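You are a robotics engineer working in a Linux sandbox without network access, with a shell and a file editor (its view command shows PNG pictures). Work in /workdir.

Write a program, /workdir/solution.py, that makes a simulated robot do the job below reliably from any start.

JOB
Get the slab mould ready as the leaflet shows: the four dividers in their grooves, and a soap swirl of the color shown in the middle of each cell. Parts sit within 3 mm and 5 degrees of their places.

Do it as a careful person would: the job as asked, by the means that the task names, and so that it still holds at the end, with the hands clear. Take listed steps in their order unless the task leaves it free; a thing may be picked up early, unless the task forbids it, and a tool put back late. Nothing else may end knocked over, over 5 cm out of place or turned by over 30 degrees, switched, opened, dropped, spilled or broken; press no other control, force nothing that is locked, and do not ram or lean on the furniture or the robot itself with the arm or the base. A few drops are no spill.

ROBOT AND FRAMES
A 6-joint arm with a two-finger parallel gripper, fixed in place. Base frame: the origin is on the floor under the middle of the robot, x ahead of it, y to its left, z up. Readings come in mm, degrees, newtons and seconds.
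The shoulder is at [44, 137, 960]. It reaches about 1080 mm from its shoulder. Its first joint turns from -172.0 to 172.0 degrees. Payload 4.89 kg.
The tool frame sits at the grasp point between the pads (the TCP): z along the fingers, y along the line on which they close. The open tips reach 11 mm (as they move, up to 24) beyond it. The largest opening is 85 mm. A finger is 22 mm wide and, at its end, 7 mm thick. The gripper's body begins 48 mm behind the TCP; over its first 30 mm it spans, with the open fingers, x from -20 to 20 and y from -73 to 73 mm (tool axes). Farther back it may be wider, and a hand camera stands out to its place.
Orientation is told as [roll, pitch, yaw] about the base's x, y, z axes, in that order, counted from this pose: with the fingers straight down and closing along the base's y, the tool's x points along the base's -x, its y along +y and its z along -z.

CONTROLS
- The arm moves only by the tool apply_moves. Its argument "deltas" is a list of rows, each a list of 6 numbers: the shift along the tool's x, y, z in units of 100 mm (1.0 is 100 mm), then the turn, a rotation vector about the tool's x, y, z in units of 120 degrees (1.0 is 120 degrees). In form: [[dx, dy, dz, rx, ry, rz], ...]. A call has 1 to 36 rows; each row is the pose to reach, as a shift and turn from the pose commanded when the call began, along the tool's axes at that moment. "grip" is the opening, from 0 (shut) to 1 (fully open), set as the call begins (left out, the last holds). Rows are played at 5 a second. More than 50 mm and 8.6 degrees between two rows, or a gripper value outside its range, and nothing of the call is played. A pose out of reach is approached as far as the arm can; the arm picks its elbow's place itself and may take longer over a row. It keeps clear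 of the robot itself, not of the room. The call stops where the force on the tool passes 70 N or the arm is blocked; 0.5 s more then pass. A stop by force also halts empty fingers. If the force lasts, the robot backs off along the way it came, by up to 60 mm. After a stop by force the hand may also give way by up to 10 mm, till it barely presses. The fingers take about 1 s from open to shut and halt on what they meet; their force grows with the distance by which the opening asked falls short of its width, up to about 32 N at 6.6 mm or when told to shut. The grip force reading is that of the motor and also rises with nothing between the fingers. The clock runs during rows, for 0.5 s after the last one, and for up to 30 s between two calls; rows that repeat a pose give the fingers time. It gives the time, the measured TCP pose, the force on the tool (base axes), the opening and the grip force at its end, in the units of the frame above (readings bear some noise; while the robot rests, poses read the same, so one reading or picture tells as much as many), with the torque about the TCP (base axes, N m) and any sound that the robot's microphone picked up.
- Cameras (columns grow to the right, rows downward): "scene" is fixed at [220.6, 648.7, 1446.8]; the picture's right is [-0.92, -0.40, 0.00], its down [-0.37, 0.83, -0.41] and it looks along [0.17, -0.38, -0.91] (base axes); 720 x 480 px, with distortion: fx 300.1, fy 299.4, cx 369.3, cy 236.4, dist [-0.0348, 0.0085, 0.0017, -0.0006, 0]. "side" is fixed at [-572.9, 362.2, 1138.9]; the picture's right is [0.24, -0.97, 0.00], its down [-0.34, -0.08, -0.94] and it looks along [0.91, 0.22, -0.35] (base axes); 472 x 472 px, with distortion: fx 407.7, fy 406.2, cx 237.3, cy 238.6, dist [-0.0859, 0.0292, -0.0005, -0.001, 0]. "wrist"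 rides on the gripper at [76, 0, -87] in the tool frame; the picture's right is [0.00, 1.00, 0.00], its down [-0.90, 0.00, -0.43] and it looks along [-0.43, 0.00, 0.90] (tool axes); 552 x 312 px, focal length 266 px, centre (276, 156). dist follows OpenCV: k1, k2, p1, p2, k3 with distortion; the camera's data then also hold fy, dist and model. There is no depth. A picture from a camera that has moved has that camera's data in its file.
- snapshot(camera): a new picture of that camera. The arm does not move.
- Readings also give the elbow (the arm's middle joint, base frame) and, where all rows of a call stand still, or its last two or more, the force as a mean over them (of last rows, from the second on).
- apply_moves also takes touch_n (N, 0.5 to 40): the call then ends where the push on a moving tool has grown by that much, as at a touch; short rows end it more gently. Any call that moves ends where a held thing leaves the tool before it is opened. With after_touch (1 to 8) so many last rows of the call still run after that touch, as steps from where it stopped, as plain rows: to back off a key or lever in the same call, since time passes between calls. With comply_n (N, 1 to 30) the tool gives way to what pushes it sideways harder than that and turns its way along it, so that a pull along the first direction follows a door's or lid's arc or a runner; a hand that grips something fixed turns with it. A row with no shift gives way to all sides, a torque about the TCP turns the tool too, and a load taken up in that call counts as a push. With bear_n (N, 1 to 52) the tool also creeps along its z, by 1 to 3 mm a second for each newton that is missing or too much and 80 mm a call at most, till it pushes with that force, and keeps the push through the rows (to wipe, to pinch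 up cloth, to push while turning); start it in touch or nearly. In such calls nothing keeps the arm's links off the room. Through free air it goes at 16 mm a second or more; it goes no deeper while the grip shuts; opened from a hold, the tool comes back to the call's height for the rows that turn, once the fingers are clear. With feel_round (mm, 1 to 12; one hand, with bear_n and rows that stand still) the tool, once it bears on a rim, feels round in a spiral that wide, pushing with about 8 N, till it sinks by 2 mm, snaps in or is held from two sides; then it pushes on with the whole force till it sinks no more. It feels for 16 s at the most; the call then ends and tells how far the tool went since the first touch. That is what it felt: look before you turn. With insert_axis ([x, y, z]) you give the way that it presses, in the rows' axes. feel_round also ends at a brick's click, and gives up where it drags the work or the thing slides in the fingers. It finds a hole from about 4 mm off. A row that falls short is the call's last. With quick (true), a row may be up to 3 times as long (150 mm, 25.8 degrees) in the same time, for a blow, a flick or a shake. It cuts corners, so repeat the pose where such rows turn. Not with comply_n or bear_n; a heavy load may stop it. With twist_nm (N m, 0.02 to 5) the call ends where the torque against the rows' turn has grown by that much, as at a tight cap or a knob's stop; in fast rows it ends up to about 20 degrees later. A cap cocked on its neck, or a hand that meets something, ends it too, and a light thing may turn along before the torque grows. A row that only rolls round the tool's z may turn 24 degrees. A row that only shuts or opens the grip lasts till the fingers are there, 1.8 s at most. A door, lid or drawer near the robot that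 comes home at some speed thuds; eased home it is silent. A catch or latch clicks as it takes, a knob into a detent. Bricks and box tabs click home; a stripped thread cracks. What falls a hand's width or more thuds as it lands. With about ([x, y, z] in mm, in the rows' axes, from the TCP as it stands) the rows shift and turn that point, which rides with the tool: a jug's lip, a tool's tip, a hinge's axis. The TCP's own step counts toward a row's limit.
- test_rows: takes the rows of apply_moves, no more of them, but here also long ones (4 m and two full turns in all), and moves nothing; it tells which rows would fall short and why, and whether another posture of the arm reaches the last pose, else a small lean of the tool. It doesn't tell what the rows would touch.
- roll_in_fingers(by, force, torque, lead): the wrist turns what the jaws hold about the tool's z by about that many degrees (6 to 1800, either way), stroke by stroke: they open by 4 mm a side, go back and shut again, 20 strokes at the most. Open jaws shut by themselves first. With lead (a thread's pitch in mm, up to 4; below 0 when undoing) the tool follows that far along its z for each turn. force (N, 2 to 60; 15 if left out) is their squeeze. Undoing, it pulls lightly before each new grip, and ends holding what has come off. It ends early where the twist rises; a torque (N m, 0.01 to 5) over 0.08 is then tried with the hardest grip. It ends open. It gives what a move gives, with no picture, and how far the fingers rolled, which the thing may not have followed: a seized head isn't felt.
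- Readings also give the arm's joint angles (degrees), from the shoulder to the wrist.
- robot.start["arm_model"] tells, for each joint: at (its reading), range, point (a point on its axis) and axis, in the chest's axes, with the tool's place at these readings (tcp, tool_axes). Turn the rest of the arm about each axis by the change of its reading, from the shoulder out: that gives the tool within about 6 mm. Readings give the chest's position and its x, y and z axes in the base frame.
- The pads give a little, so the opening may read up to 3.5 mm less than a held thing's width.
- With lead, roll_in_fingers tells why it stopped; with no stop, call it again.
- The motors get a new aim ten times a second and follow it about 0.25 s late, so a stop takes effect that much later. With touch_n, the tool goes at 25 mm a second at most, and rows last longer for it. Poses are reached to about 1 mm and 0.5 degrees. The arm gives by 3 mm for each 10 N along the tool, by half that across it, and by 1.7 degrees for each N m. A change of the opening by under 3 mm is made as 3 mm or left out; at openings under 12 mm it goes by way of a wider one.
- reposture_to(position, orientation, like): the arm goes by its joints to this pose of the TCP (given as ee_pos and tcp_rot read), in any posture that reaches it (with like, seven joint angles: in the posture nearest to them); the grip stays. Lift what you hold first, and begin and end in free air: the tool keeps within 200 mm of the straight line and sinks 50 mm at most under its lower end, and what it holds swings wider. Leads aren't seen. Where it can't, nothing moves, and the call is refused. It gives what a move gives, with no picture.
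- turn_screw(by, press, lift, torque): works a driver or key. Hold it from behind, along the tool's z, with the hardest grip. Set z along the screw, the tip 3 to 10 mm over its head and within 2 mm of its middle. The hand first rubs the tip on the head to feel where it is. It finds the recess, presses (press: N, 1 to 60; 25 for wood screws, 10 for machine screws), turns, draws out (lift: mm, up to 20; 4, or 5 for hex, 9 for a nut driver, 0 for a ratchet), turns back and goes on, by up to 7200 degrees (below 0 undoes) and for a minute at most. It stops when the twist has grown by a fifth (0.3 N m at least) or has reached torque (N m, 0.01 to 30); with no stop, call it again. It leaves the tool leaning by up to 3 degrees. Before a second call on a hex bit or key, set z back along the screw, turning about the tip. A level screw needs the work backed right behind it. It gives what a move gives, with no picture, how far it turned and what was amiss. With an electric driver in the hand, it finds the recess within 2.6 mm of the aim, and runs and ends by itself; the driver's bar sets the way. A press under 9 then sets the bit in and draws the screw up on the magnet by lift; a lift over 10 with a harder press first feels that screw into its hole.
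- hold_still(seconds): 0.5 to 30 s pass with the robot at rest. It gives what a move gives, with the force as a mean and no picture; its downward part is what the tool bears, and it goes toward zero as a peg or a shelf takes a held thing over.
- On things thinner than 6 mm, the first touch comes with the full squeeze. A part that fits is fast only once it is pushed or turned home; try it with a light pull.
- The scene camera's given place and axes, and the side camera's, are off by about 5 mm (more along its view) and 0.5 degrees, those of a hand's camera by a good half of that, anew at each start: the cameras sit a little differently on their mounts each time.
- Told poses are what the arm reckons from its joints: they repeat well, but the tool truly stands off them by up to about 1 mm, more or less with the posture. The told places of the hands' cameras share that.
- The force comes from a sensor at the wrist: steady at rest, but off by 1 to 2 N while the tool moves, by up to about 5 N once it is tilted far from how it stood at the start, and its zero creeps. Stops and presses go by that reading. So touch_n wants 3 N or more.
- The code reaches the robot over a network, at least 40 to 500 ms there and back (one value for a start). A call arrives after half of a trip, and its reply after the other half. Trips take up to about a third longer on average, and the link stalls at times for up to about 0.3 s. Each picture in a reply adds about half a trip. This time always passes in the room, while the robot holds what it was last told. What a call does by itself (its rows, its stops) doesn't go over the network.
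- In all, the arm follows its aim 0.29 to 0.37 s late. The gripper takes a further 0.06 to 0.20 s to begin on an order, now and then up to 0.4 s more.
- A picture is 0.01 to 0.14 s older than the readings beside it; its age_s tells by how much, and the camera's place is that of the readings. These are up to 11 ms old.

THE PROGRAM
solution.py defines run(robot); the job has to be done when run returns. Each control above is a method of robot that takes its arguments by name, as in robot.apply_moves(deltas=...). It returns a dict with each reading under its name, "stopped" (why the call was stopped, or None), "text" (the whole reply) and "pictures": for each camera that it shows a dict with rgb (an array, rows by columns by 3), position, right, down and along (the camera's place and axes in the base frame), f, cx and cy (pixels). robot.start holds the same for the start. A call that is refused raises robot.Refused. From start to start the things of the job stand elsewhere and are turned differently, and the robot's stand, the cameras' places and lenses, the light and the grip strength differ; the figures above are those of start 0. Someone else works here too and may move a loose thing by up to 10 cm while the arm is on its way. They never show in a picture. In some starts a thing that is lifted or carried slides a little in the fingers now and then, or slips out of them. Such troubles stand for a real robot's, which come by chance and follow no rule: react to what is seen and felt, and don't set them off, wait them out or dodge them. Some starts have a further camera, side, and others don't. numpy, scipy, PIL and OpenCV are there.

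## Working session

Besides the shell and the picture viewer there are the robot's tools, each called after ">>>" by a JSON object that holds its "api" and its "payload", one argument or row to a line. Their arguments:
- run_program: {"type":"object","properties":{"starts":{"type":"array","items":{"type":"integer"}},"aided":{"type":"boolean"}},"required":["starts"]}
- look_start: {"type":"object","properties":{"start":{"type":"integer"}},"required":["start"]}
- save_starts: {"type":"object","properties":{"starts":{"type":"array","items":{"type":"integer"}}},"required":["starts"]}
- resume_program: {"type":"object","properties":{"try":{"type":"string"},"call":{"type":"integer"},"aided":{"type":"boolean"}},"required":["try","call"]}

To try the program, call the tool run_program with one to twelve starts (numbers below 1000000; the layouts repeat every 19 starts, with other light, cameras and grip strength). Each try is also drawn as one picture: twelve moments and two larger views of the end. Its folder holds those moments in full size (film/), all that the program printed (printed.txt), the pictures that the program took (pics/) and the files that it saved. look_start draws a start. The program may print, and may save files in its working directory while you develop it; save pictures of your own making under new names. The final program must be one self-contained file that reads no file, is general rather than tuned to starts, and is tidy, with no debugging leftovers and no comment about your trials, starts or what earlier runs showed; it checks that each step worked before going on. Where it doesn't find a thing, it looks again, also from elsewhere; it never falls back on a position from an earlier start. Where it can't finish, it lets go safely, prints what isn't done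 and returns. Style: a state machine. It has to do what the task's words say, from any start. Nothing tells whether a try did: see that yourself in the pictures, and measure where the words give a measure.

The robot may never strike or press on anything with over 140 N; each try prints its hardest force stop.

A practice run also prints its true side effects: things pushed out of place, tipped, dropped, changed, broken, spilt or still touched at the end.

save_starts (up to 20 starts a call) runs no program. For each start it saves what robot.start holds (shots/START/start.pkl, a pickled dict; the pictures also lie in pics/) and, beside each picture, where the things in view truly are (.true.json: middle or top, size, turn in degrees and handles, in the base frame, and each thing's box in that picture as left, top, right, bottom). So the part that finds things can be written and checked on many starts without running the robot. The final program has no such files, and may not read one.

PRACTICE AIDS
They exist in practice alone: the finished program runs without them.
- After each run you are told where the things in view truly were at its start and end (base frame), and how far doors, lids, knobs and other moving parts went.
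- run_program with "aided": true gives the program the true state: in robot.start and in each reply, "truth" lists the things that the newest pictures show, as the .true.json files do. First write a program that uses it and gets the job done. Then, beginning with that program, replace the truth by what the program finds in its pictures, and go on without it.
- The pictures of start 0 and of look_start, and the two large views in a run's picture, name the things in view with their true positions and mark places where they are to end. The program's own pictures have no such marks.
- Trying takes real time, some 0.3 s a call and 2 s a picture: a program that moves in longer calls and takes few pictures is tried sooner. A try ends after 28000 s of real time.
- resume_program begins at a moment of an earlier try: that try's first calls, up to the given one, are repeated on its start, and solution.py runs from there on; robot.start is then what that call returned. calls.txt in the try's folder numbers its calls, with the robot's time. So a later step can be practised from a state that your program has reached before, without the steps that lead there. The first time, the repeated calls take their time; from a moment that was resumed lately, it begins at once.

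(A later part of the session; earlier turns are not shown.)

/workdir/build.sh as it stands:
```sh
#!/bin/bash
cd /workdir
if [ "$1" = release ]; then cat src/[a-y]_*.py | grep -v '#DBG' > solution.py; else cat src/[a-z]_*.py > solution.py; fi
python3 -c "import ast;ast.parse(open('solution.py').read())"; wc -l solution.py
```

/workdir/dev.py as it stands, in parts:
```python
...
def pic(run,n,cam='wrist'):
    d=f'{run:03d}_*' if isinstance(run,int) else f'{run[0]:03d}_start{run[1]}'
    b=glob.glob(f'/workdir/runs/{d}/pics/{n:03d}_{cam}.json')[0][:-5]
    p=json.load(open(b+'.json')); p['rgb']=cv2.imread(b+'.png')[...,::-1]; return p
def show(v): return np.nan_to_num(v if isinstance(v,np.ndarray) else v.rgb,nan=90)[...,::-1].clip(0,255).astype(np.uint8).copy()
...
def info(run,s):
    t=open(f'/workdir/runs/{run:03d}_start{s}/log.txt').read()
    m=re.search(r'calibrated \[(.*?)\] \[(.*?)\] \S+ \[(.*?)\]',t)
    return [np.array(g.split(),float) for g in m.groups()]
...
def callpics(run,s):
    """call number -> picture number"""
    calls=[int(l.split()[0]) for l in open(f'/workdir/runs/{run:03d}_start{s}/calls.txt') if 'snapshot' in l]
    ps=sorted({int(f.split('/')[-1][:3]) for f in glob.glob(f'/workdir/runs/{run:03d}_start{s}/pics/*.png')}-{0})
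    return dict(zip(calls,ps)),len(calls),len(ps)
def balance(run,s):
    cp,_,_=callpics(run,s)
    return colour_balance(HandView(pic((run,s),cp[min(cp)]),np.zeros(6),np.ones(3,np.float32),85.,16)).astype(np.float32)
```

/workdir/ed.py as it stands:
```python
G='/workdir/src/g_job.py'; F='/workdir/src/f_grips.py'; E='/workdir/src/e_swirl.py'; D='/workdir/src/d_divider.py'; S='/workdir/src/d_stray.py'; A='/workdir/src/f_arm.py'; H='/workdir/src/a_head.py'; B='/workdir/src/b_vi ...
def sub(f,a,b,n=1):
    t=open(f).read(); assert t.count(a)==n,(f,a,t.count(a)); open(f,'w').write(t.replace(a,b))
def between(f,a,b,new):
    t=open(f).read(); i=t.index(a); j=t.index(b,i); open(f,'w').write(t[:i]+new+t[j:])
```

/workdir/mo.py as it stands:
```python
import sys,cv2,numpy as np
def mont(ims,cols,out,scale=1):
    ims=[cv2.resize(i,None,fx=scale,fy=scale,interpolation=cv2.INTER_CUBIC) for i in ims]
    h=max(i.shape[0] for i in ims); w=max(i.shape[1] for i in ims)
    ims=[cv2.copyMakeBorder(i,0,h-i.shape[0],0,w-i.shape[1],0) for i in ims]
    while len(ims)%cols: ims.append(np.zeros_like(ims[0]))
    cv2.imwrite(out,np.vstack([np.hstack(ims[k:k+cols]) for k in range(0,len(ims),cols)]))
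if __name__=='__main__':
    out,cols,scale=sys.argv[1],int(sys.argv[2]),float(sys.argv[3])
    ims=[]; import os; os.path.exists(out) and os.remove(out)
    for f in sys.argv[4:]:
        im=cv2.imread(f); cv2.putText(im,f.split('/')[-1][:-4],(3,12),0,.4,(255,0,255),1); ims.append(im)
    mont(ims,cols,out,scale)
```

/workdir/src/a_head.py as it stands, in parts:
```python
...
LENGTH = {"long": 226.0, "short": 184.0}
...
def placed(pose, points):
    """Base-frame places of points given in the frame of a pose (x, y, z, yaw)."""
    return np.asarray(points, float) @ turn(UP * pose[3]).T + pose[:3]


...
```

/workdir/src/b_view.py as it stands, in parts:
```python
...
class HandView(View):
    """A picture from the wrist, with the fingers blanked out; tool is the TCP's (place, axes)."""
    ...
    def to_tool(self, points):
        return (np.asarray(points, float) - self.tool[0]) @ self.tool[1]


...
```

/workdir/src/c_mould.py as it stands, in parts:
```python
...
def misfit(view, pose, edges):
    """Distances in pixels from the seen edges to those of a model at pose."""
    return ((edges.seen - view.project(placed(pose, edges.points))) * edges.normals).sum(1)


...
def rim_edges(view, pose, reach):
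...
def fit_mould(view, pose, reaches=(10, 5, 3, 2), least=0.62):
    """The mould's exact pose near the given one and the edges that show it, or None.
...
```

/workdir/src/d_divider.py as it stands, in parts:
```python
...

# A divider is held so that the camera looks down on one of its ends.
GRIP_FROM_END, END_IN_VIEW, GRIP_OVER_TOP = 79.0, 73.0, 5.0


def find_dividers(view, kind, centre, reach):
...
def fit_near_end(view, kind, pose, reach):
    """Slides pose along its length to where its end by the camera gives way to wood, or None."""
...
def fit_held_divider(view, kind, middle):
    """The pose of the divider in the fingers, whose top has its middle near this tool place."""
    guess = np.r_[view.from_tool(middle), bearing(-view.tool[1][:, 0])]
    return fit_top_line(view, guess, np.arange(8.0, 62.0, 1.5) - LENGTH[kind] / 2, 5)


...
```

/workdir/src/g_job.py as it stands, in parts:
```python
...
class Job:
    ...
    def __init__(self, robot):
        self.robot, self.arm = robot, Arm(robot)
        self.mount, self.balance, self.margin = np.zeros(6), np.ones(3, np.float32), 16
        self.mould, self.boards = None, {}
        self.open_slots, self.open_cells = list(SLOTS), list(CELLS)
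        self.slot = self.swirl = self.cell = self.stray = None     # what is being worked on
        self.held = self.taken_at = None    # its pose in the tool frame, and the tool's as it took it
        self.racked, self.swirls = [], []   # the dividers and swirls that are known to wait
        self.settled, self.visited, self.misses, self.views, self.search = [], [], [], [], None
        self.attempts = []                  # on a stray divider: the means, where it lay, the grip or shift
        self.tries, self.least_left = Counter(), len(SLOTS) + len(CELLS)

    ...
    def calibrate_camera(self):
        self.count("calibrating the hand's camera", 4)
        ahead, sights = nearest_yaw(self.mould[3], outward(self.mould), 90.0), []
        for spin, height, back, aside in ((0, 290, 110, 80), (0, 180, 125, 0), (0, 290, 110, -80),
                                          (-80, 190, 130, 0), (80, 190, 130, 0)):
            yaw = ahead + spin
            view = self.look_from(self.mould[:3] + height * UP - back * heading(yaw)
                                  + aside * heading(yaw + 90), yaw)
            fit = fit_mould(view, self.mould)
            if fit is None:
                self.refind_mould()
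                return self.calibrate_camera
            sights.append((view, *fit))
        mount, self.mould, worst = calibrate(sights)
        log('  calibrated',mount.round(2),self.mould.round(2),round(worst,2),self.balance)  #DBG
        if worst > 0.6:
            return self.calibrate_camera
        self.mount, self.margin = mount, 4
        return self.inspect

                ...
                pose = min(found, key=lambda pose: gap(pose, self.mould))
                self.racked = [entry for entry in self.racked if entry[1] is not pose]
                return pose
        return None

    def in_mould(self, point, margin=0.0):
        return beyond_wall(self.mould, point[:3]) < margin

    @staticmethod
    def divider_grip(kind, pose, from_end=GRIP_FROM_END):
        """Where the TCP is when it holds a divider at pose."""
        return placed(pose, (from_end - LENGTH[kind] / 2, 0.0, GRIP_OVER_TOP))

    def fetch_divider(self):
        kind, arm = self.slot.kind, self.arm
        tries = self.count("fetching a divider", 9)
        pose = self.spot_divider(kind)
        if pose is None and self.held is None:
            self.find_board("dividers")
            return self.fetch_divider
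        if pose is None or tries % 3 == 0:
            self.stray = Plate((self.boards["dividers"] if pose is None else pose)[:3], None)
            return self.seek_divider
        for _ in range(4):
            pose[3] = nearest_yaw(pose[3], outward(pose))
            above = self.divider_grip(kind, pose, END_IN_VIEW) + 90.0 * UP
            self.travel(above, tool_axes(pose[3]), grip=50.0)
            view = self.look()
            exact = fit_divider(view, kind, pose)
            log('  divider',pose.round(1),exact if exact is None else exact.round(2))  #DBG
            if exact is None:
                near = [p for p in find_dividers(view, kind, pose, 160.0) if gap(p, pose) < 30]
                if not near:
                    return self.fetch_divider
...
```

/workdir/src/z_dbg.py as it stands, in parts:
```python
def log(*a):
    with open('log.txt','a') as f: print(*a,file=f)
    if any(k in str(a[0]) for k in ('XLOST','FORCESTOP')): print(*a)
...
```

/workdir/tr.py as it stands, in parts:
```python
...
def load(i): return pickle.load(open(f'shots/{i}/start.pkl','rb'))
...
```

```bash
cd /workdir; cat > t_v.py <<'EOF'
from dev import *
def views(run,s,t0,t1,opening=4.):
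    mount,mould,_=info(run,s); cp,_,_=callpics(run,s); bal=balance(run,s)
    out=[]
    for l in open(f'runs/{run:03d}_start{s}/calls.txt'):
        w=l.split()
        if 'snapshot' in l and t0<=float(w[1])<=t1: out.append(HandView(pic((run,s),cp[int(w[0])]),mount,bal,opening,4))
    return out,mould
EOF
python3 - <<'EOF'
from t_v import *
(a,),m=views(32,30,119,121.7); (b,),m=views(32,30,144,147.9)
print(balance(32,30))
ims=[]
for v in (a,b):
    im=cv2.resize(show(v),None,fx=2,fy=2,interpolation=cv2.INTER_CUBIC)
    e=rim_edges(v,m,3); near=np.abs(misfit(v,m,e))<0.7
    print(len(e.points),near.mean(),fit_mould(v,m) is None,fit_mould(v,m,(3,2),0.) is None,(near&(np.abs(e.points[:,0])>=114)).sum(),(near&(np.abs(e.points[:,0])<114)).sum())
    for p,k in zip(e.seen,near): cv2.circle(im,tuple((p*2+.5).astype(int)),2,(0,255,0) if k else (0,0,255),-1)
    h=fit_held_divider(v,'long',np.array([-33.9,0,5.])); print(h, h is not None and fit_near_end(v,'long',h,10.))
    ims.append(im)
cv2.imwrite('v/show.png',np.vstack(ims))
EOF
```

```text
Traceback (most recent call last):
  File "<stdin>", line 2, in <module>
ValueError: not enough values to unpack (expected 1, got 0)
```

View /workdir/v/show.png

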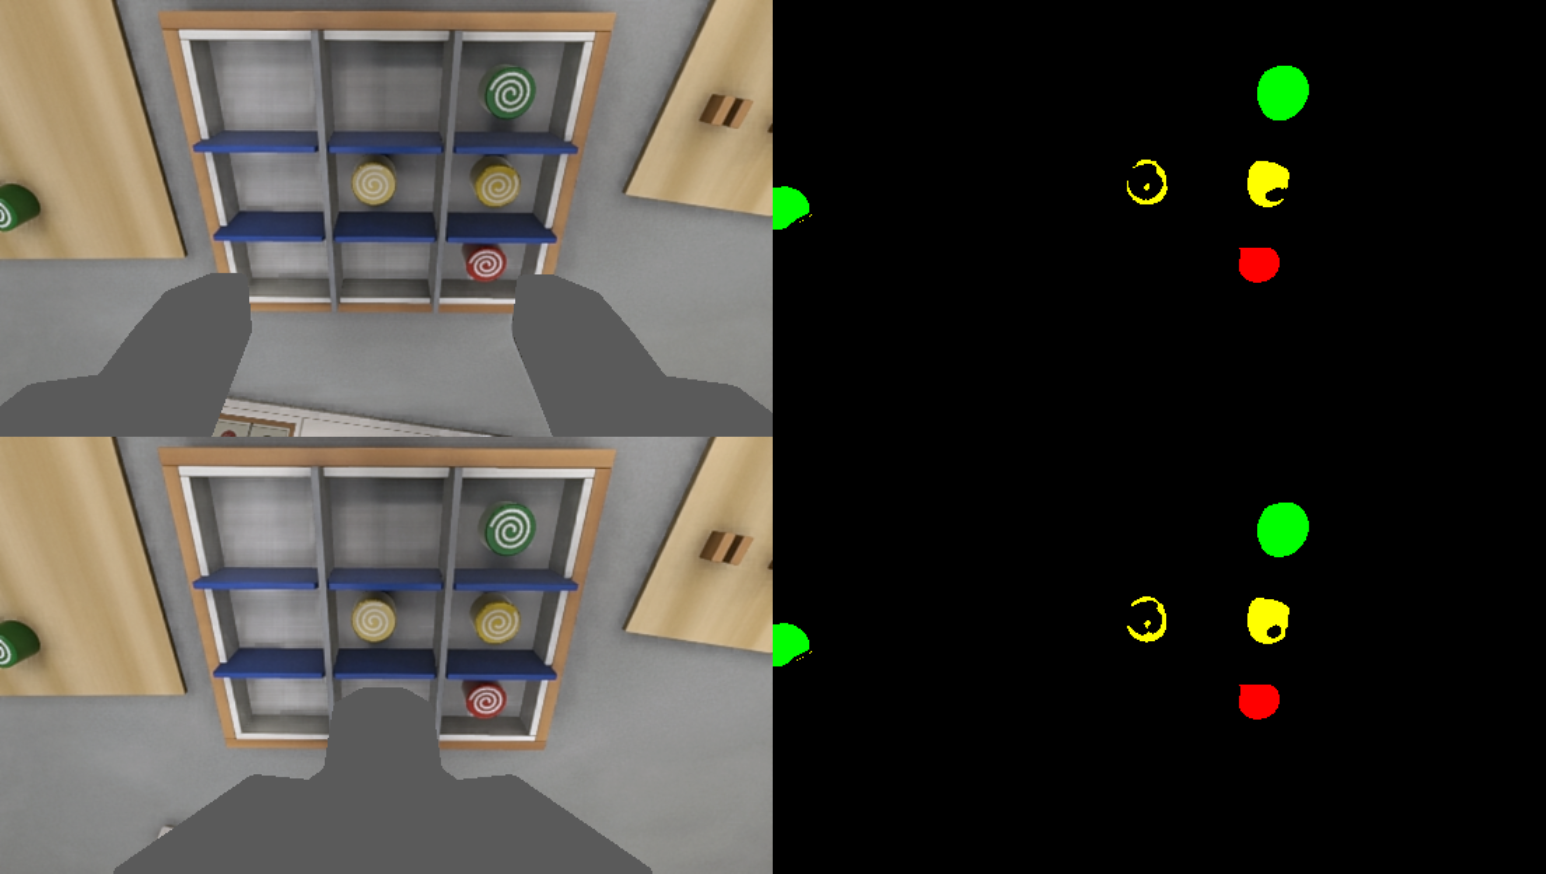

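```bash
cd /workdir; cat > t_v2.py <<'EOF'
from t_v import *
run,s=int(sys.argv[1]),int(sys.argv[2]); kind=sys.argv[3]
ims=[]
for t in sys.argv[4:]:
    (v,*_),m=views(run,s,float(t)-0.5,float(t)+1.5)
    im=cv2.resize(show(v),None,fx=2,fy=2,interpolation=cv2.INTER_CUBIC)
    e=rim_edges(v,m,3); near=np.abs(misfit(v,m,e))<0.7
    print(len(e.points),near.mean(),fit_mould(v,m) is None,fit_mould(v,m,(3,2),0.) is None,(near&(np.abs(e.points[:,0])>=114)).sum(),(near&(np.abs(e.points[:,0])<114)).sum())
    for p,k in zip(e.seen,near): cv2.circle(im,tuple((p*2+.5).astype(int)),2,(0,255,0) if k else (0,0,255),-1)
    h=fit_held_divider(v,kind,np.array([79-LENGTH[kind]/2,0,5.])); print(h, h is not None and fit_near_end(v,kind,h,10.))
    ims.append(im)
cv2.imwrite('v/show.png',np.vstack(ims)); print(balance(run,s))
EOF
python3 t_v2.py 32 30 long 121.6 147.8
```

```text
181 0.7955801104972375 True False 0 144
[265.75 678.99 856.42  97.15] None
116 1.0 True True 0 116
[265.78 677.82 820.7   97.15] None
[0.97 0.98 1.06]
```

View /workdir/v/show.png

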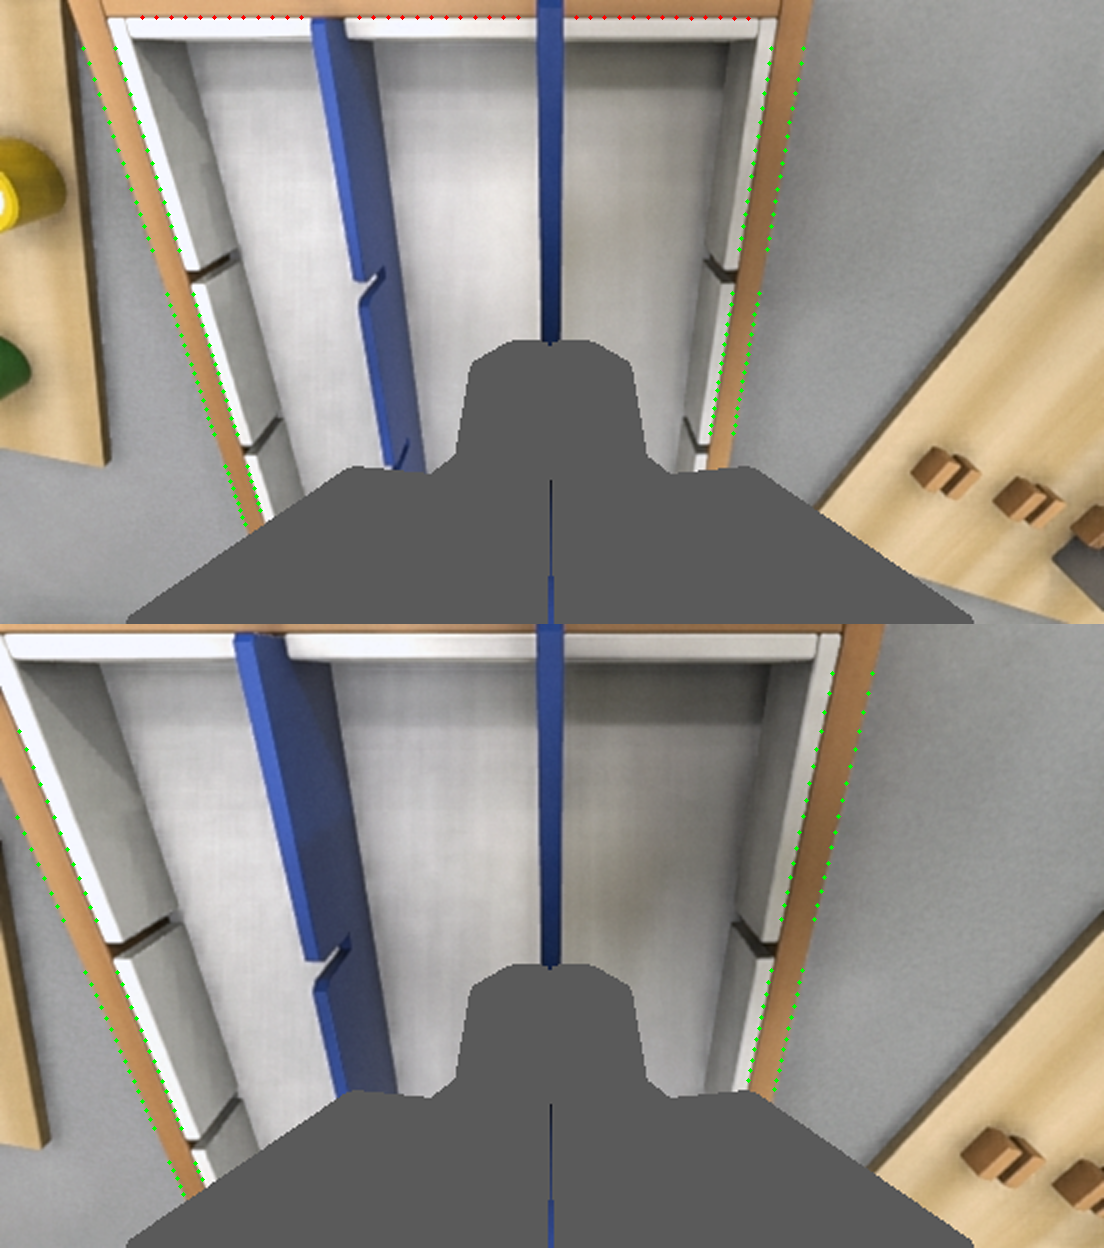

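```bash
cd /workdir; python3 - <<'EOF'
import json,glob,re,numpy as np
R={}
for f in glob.glob('runs/*/pics/000_wrist.json')+glob.glob('shots/*/pics/*wrist.json'):
    if 'true' in f: continue
    s=int(re.search(r'(?:start|shots/)(\d+)',f).group(1)); p=json.load(open(f)); R[s]=(round(p['f']),p['cx'],p['cy'],p.get('dist'))
print(len(R)); print(' '.join(f"{s}:{R[s][0]}" for s in sorted(R))); print({r[1:3] for r in R.values()},{str(r[3]) for r in R.values()})
EOF
grep -h calibrated runs/032_start*/log.txt | sed 's/\] \[.*//' 
```

```text
37
0:266 1:266 2:266 3:266 4:266 5:266 6:266 7:266 8:266 9:266 10:266 11:266 12:266 13:266 14:266 15:266 16:266 17:266 18:266 19:266 20:266 21:266 22:266 23:266 24:266 25:266 26:266 27:266 28:266 29:266 30:266 31:266 32:266 33:266 34:266 35:266 36:266
{(276.0, 156.0)} {'None'}
  calibrated [ 0.89  1.88  3.87 -0.3   0.17  0.07
  calibrated [ 1.43 -1.48 -6.   -0.37 -0.2  -0.37
  calibrated [-2.31  0.38 -2.04  0.23 -0.19  0.03
  calibrated [-1.1   1.08 -1.16  0.11  0.07  0.04
  calibrated [ 0.9   1.48  1.63  0.07 -0.44 -0.42
  calibrated [-0.3   3.12  5.11 -0.28  0.29  0.15
  calibrated [-3.05  2.18  0.65 -0.08  0.15  0.2 
  calibrated [-0.49 -0.13  3.69 -0.33  0.1   0.11
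  calibrated [ 0.11  1.73 -3.05  0.1   0.15  0.13
  calibrated [ 2.37 -2.38 -6.29 -0.1   0.28 -0.52
  calibrated [-3.69 -3.82 -7.34  0.22 -0.42 -0.06
  calibrated [-1.72  3.26 -1.82  0.22 -0.09  0.1 
```

```bash
cd /workdir; cat > /tmp/e6.py <<'EOF'
from ed import *
sub(D,'''# A divider is held so that the camera looks down on one of its ends.
GRIP_FROM_END, END_IN_VIEW, GRIP_OVER_TOP = 79.0, 73.0, 5.0

''','''GRIP_OVER_TOP = 5.0             # from a held divider's top up to the TCP
SIGHTING = 6.0                  # how much nearer to its end the open fingers are while they sight it


def grip_from_end(view):
    """How far from its end a divider can be held with that end still in the hand's picture."""
    camera = view.to_tool(view.origin)
    ray = view.axes @ (0.0, -view.middle[1] / view.focal[1], 1.0) @ view.tool[1]
    return min(camera[0] + ray[0] / ray[2] * (GRIP_OVER_TOP - camera[2]) - 5.5, 79.0)

''')
sub(G,'''    @staticmethod
    def divider_grip(kind, pose, from_end=GRIP_FROM_END):
        """Where the TCP is when it holds a divider at pose."""
        return placed(pose, (from_end - LENGTH[kind] / 2, 0.0, GRIP_OVER_TOP))
''','''    def divider_grip(self, pose, nearer=0.0):
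        """Where the TCP is when it holds the divider at pose."""
        return placed(pose, (self.from_end - nearer - LENGTH[self.slot.kind] / 2, 0.0, GRIP_OVER_TOP))
''')
t=open(G).read().replace('self.divider_grip(kind, ','self.divider_grip(').replace('END_IN_VIEW','SIGHTING'); open(G,'w').write(t)
sub(G,'''        self.mount, self.margin = mount, 4
''','''        self.mount, self.margin, self.from_end = mount, 4, grip_from_end(view)
        log('  from_end',self.from_end)  #DBG
''')
sub(G,'''        self.mould, self.boards = None, {}
''','''        self.mould, self.boards, self.from_end = None, {}, None
''')
sub(D,'np.arange(8.0, 62.0, 1.5) - LENGTH[kind] / 2, 5)','np.arange(8.0, 62.0, 1.2) - LENGTH[kind] / 2, 5)')
EOF
python3 /tmp/e6.py; sed -i 's/self.divider_grip(kind,/self.divider_grip(/' x_*.py; grep -n "GRIP_FROM_END\|END_IN_VIEW" src/*.py x_*.py; grep -n "divider_grip" src/g_job.py | cut -c1-140; sed -i 's/79-LENGTH/grip_from_end(v)-LENGTH/' t_v2.py; python3 -c "
from t_v import *
for s in (25,26,30,32,35):
    v,m=views(32,s,20,60); print(s,grip_from_end(v[0]))"; ./build.sh
```

```text
254:    def divider_grip(self, pose, nearer=0.0):
270:            above = self.divider_grip(pose, SIGHTING) + 90.0 * UP
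286:        grip, axes = self.divider_grip(pose, SIGHTING), tool_axes(pose[3])
302:                arm.go((self.divider_grip(exact), tool_axes(exact[3])), step=5.0, touch_n=5.0)
346:        grip, axes = self.divider_grip(goal), tool_axes(goal[3])
411:        arm.go((self.divider_grip(stand, SIGHTING), tool_axes(stand[3])), step=5.0)
25 74.64630901257966
26 79.0
30 72.9786258678906
32 76.43645536205513
35 79.0
2094 solution.py
```

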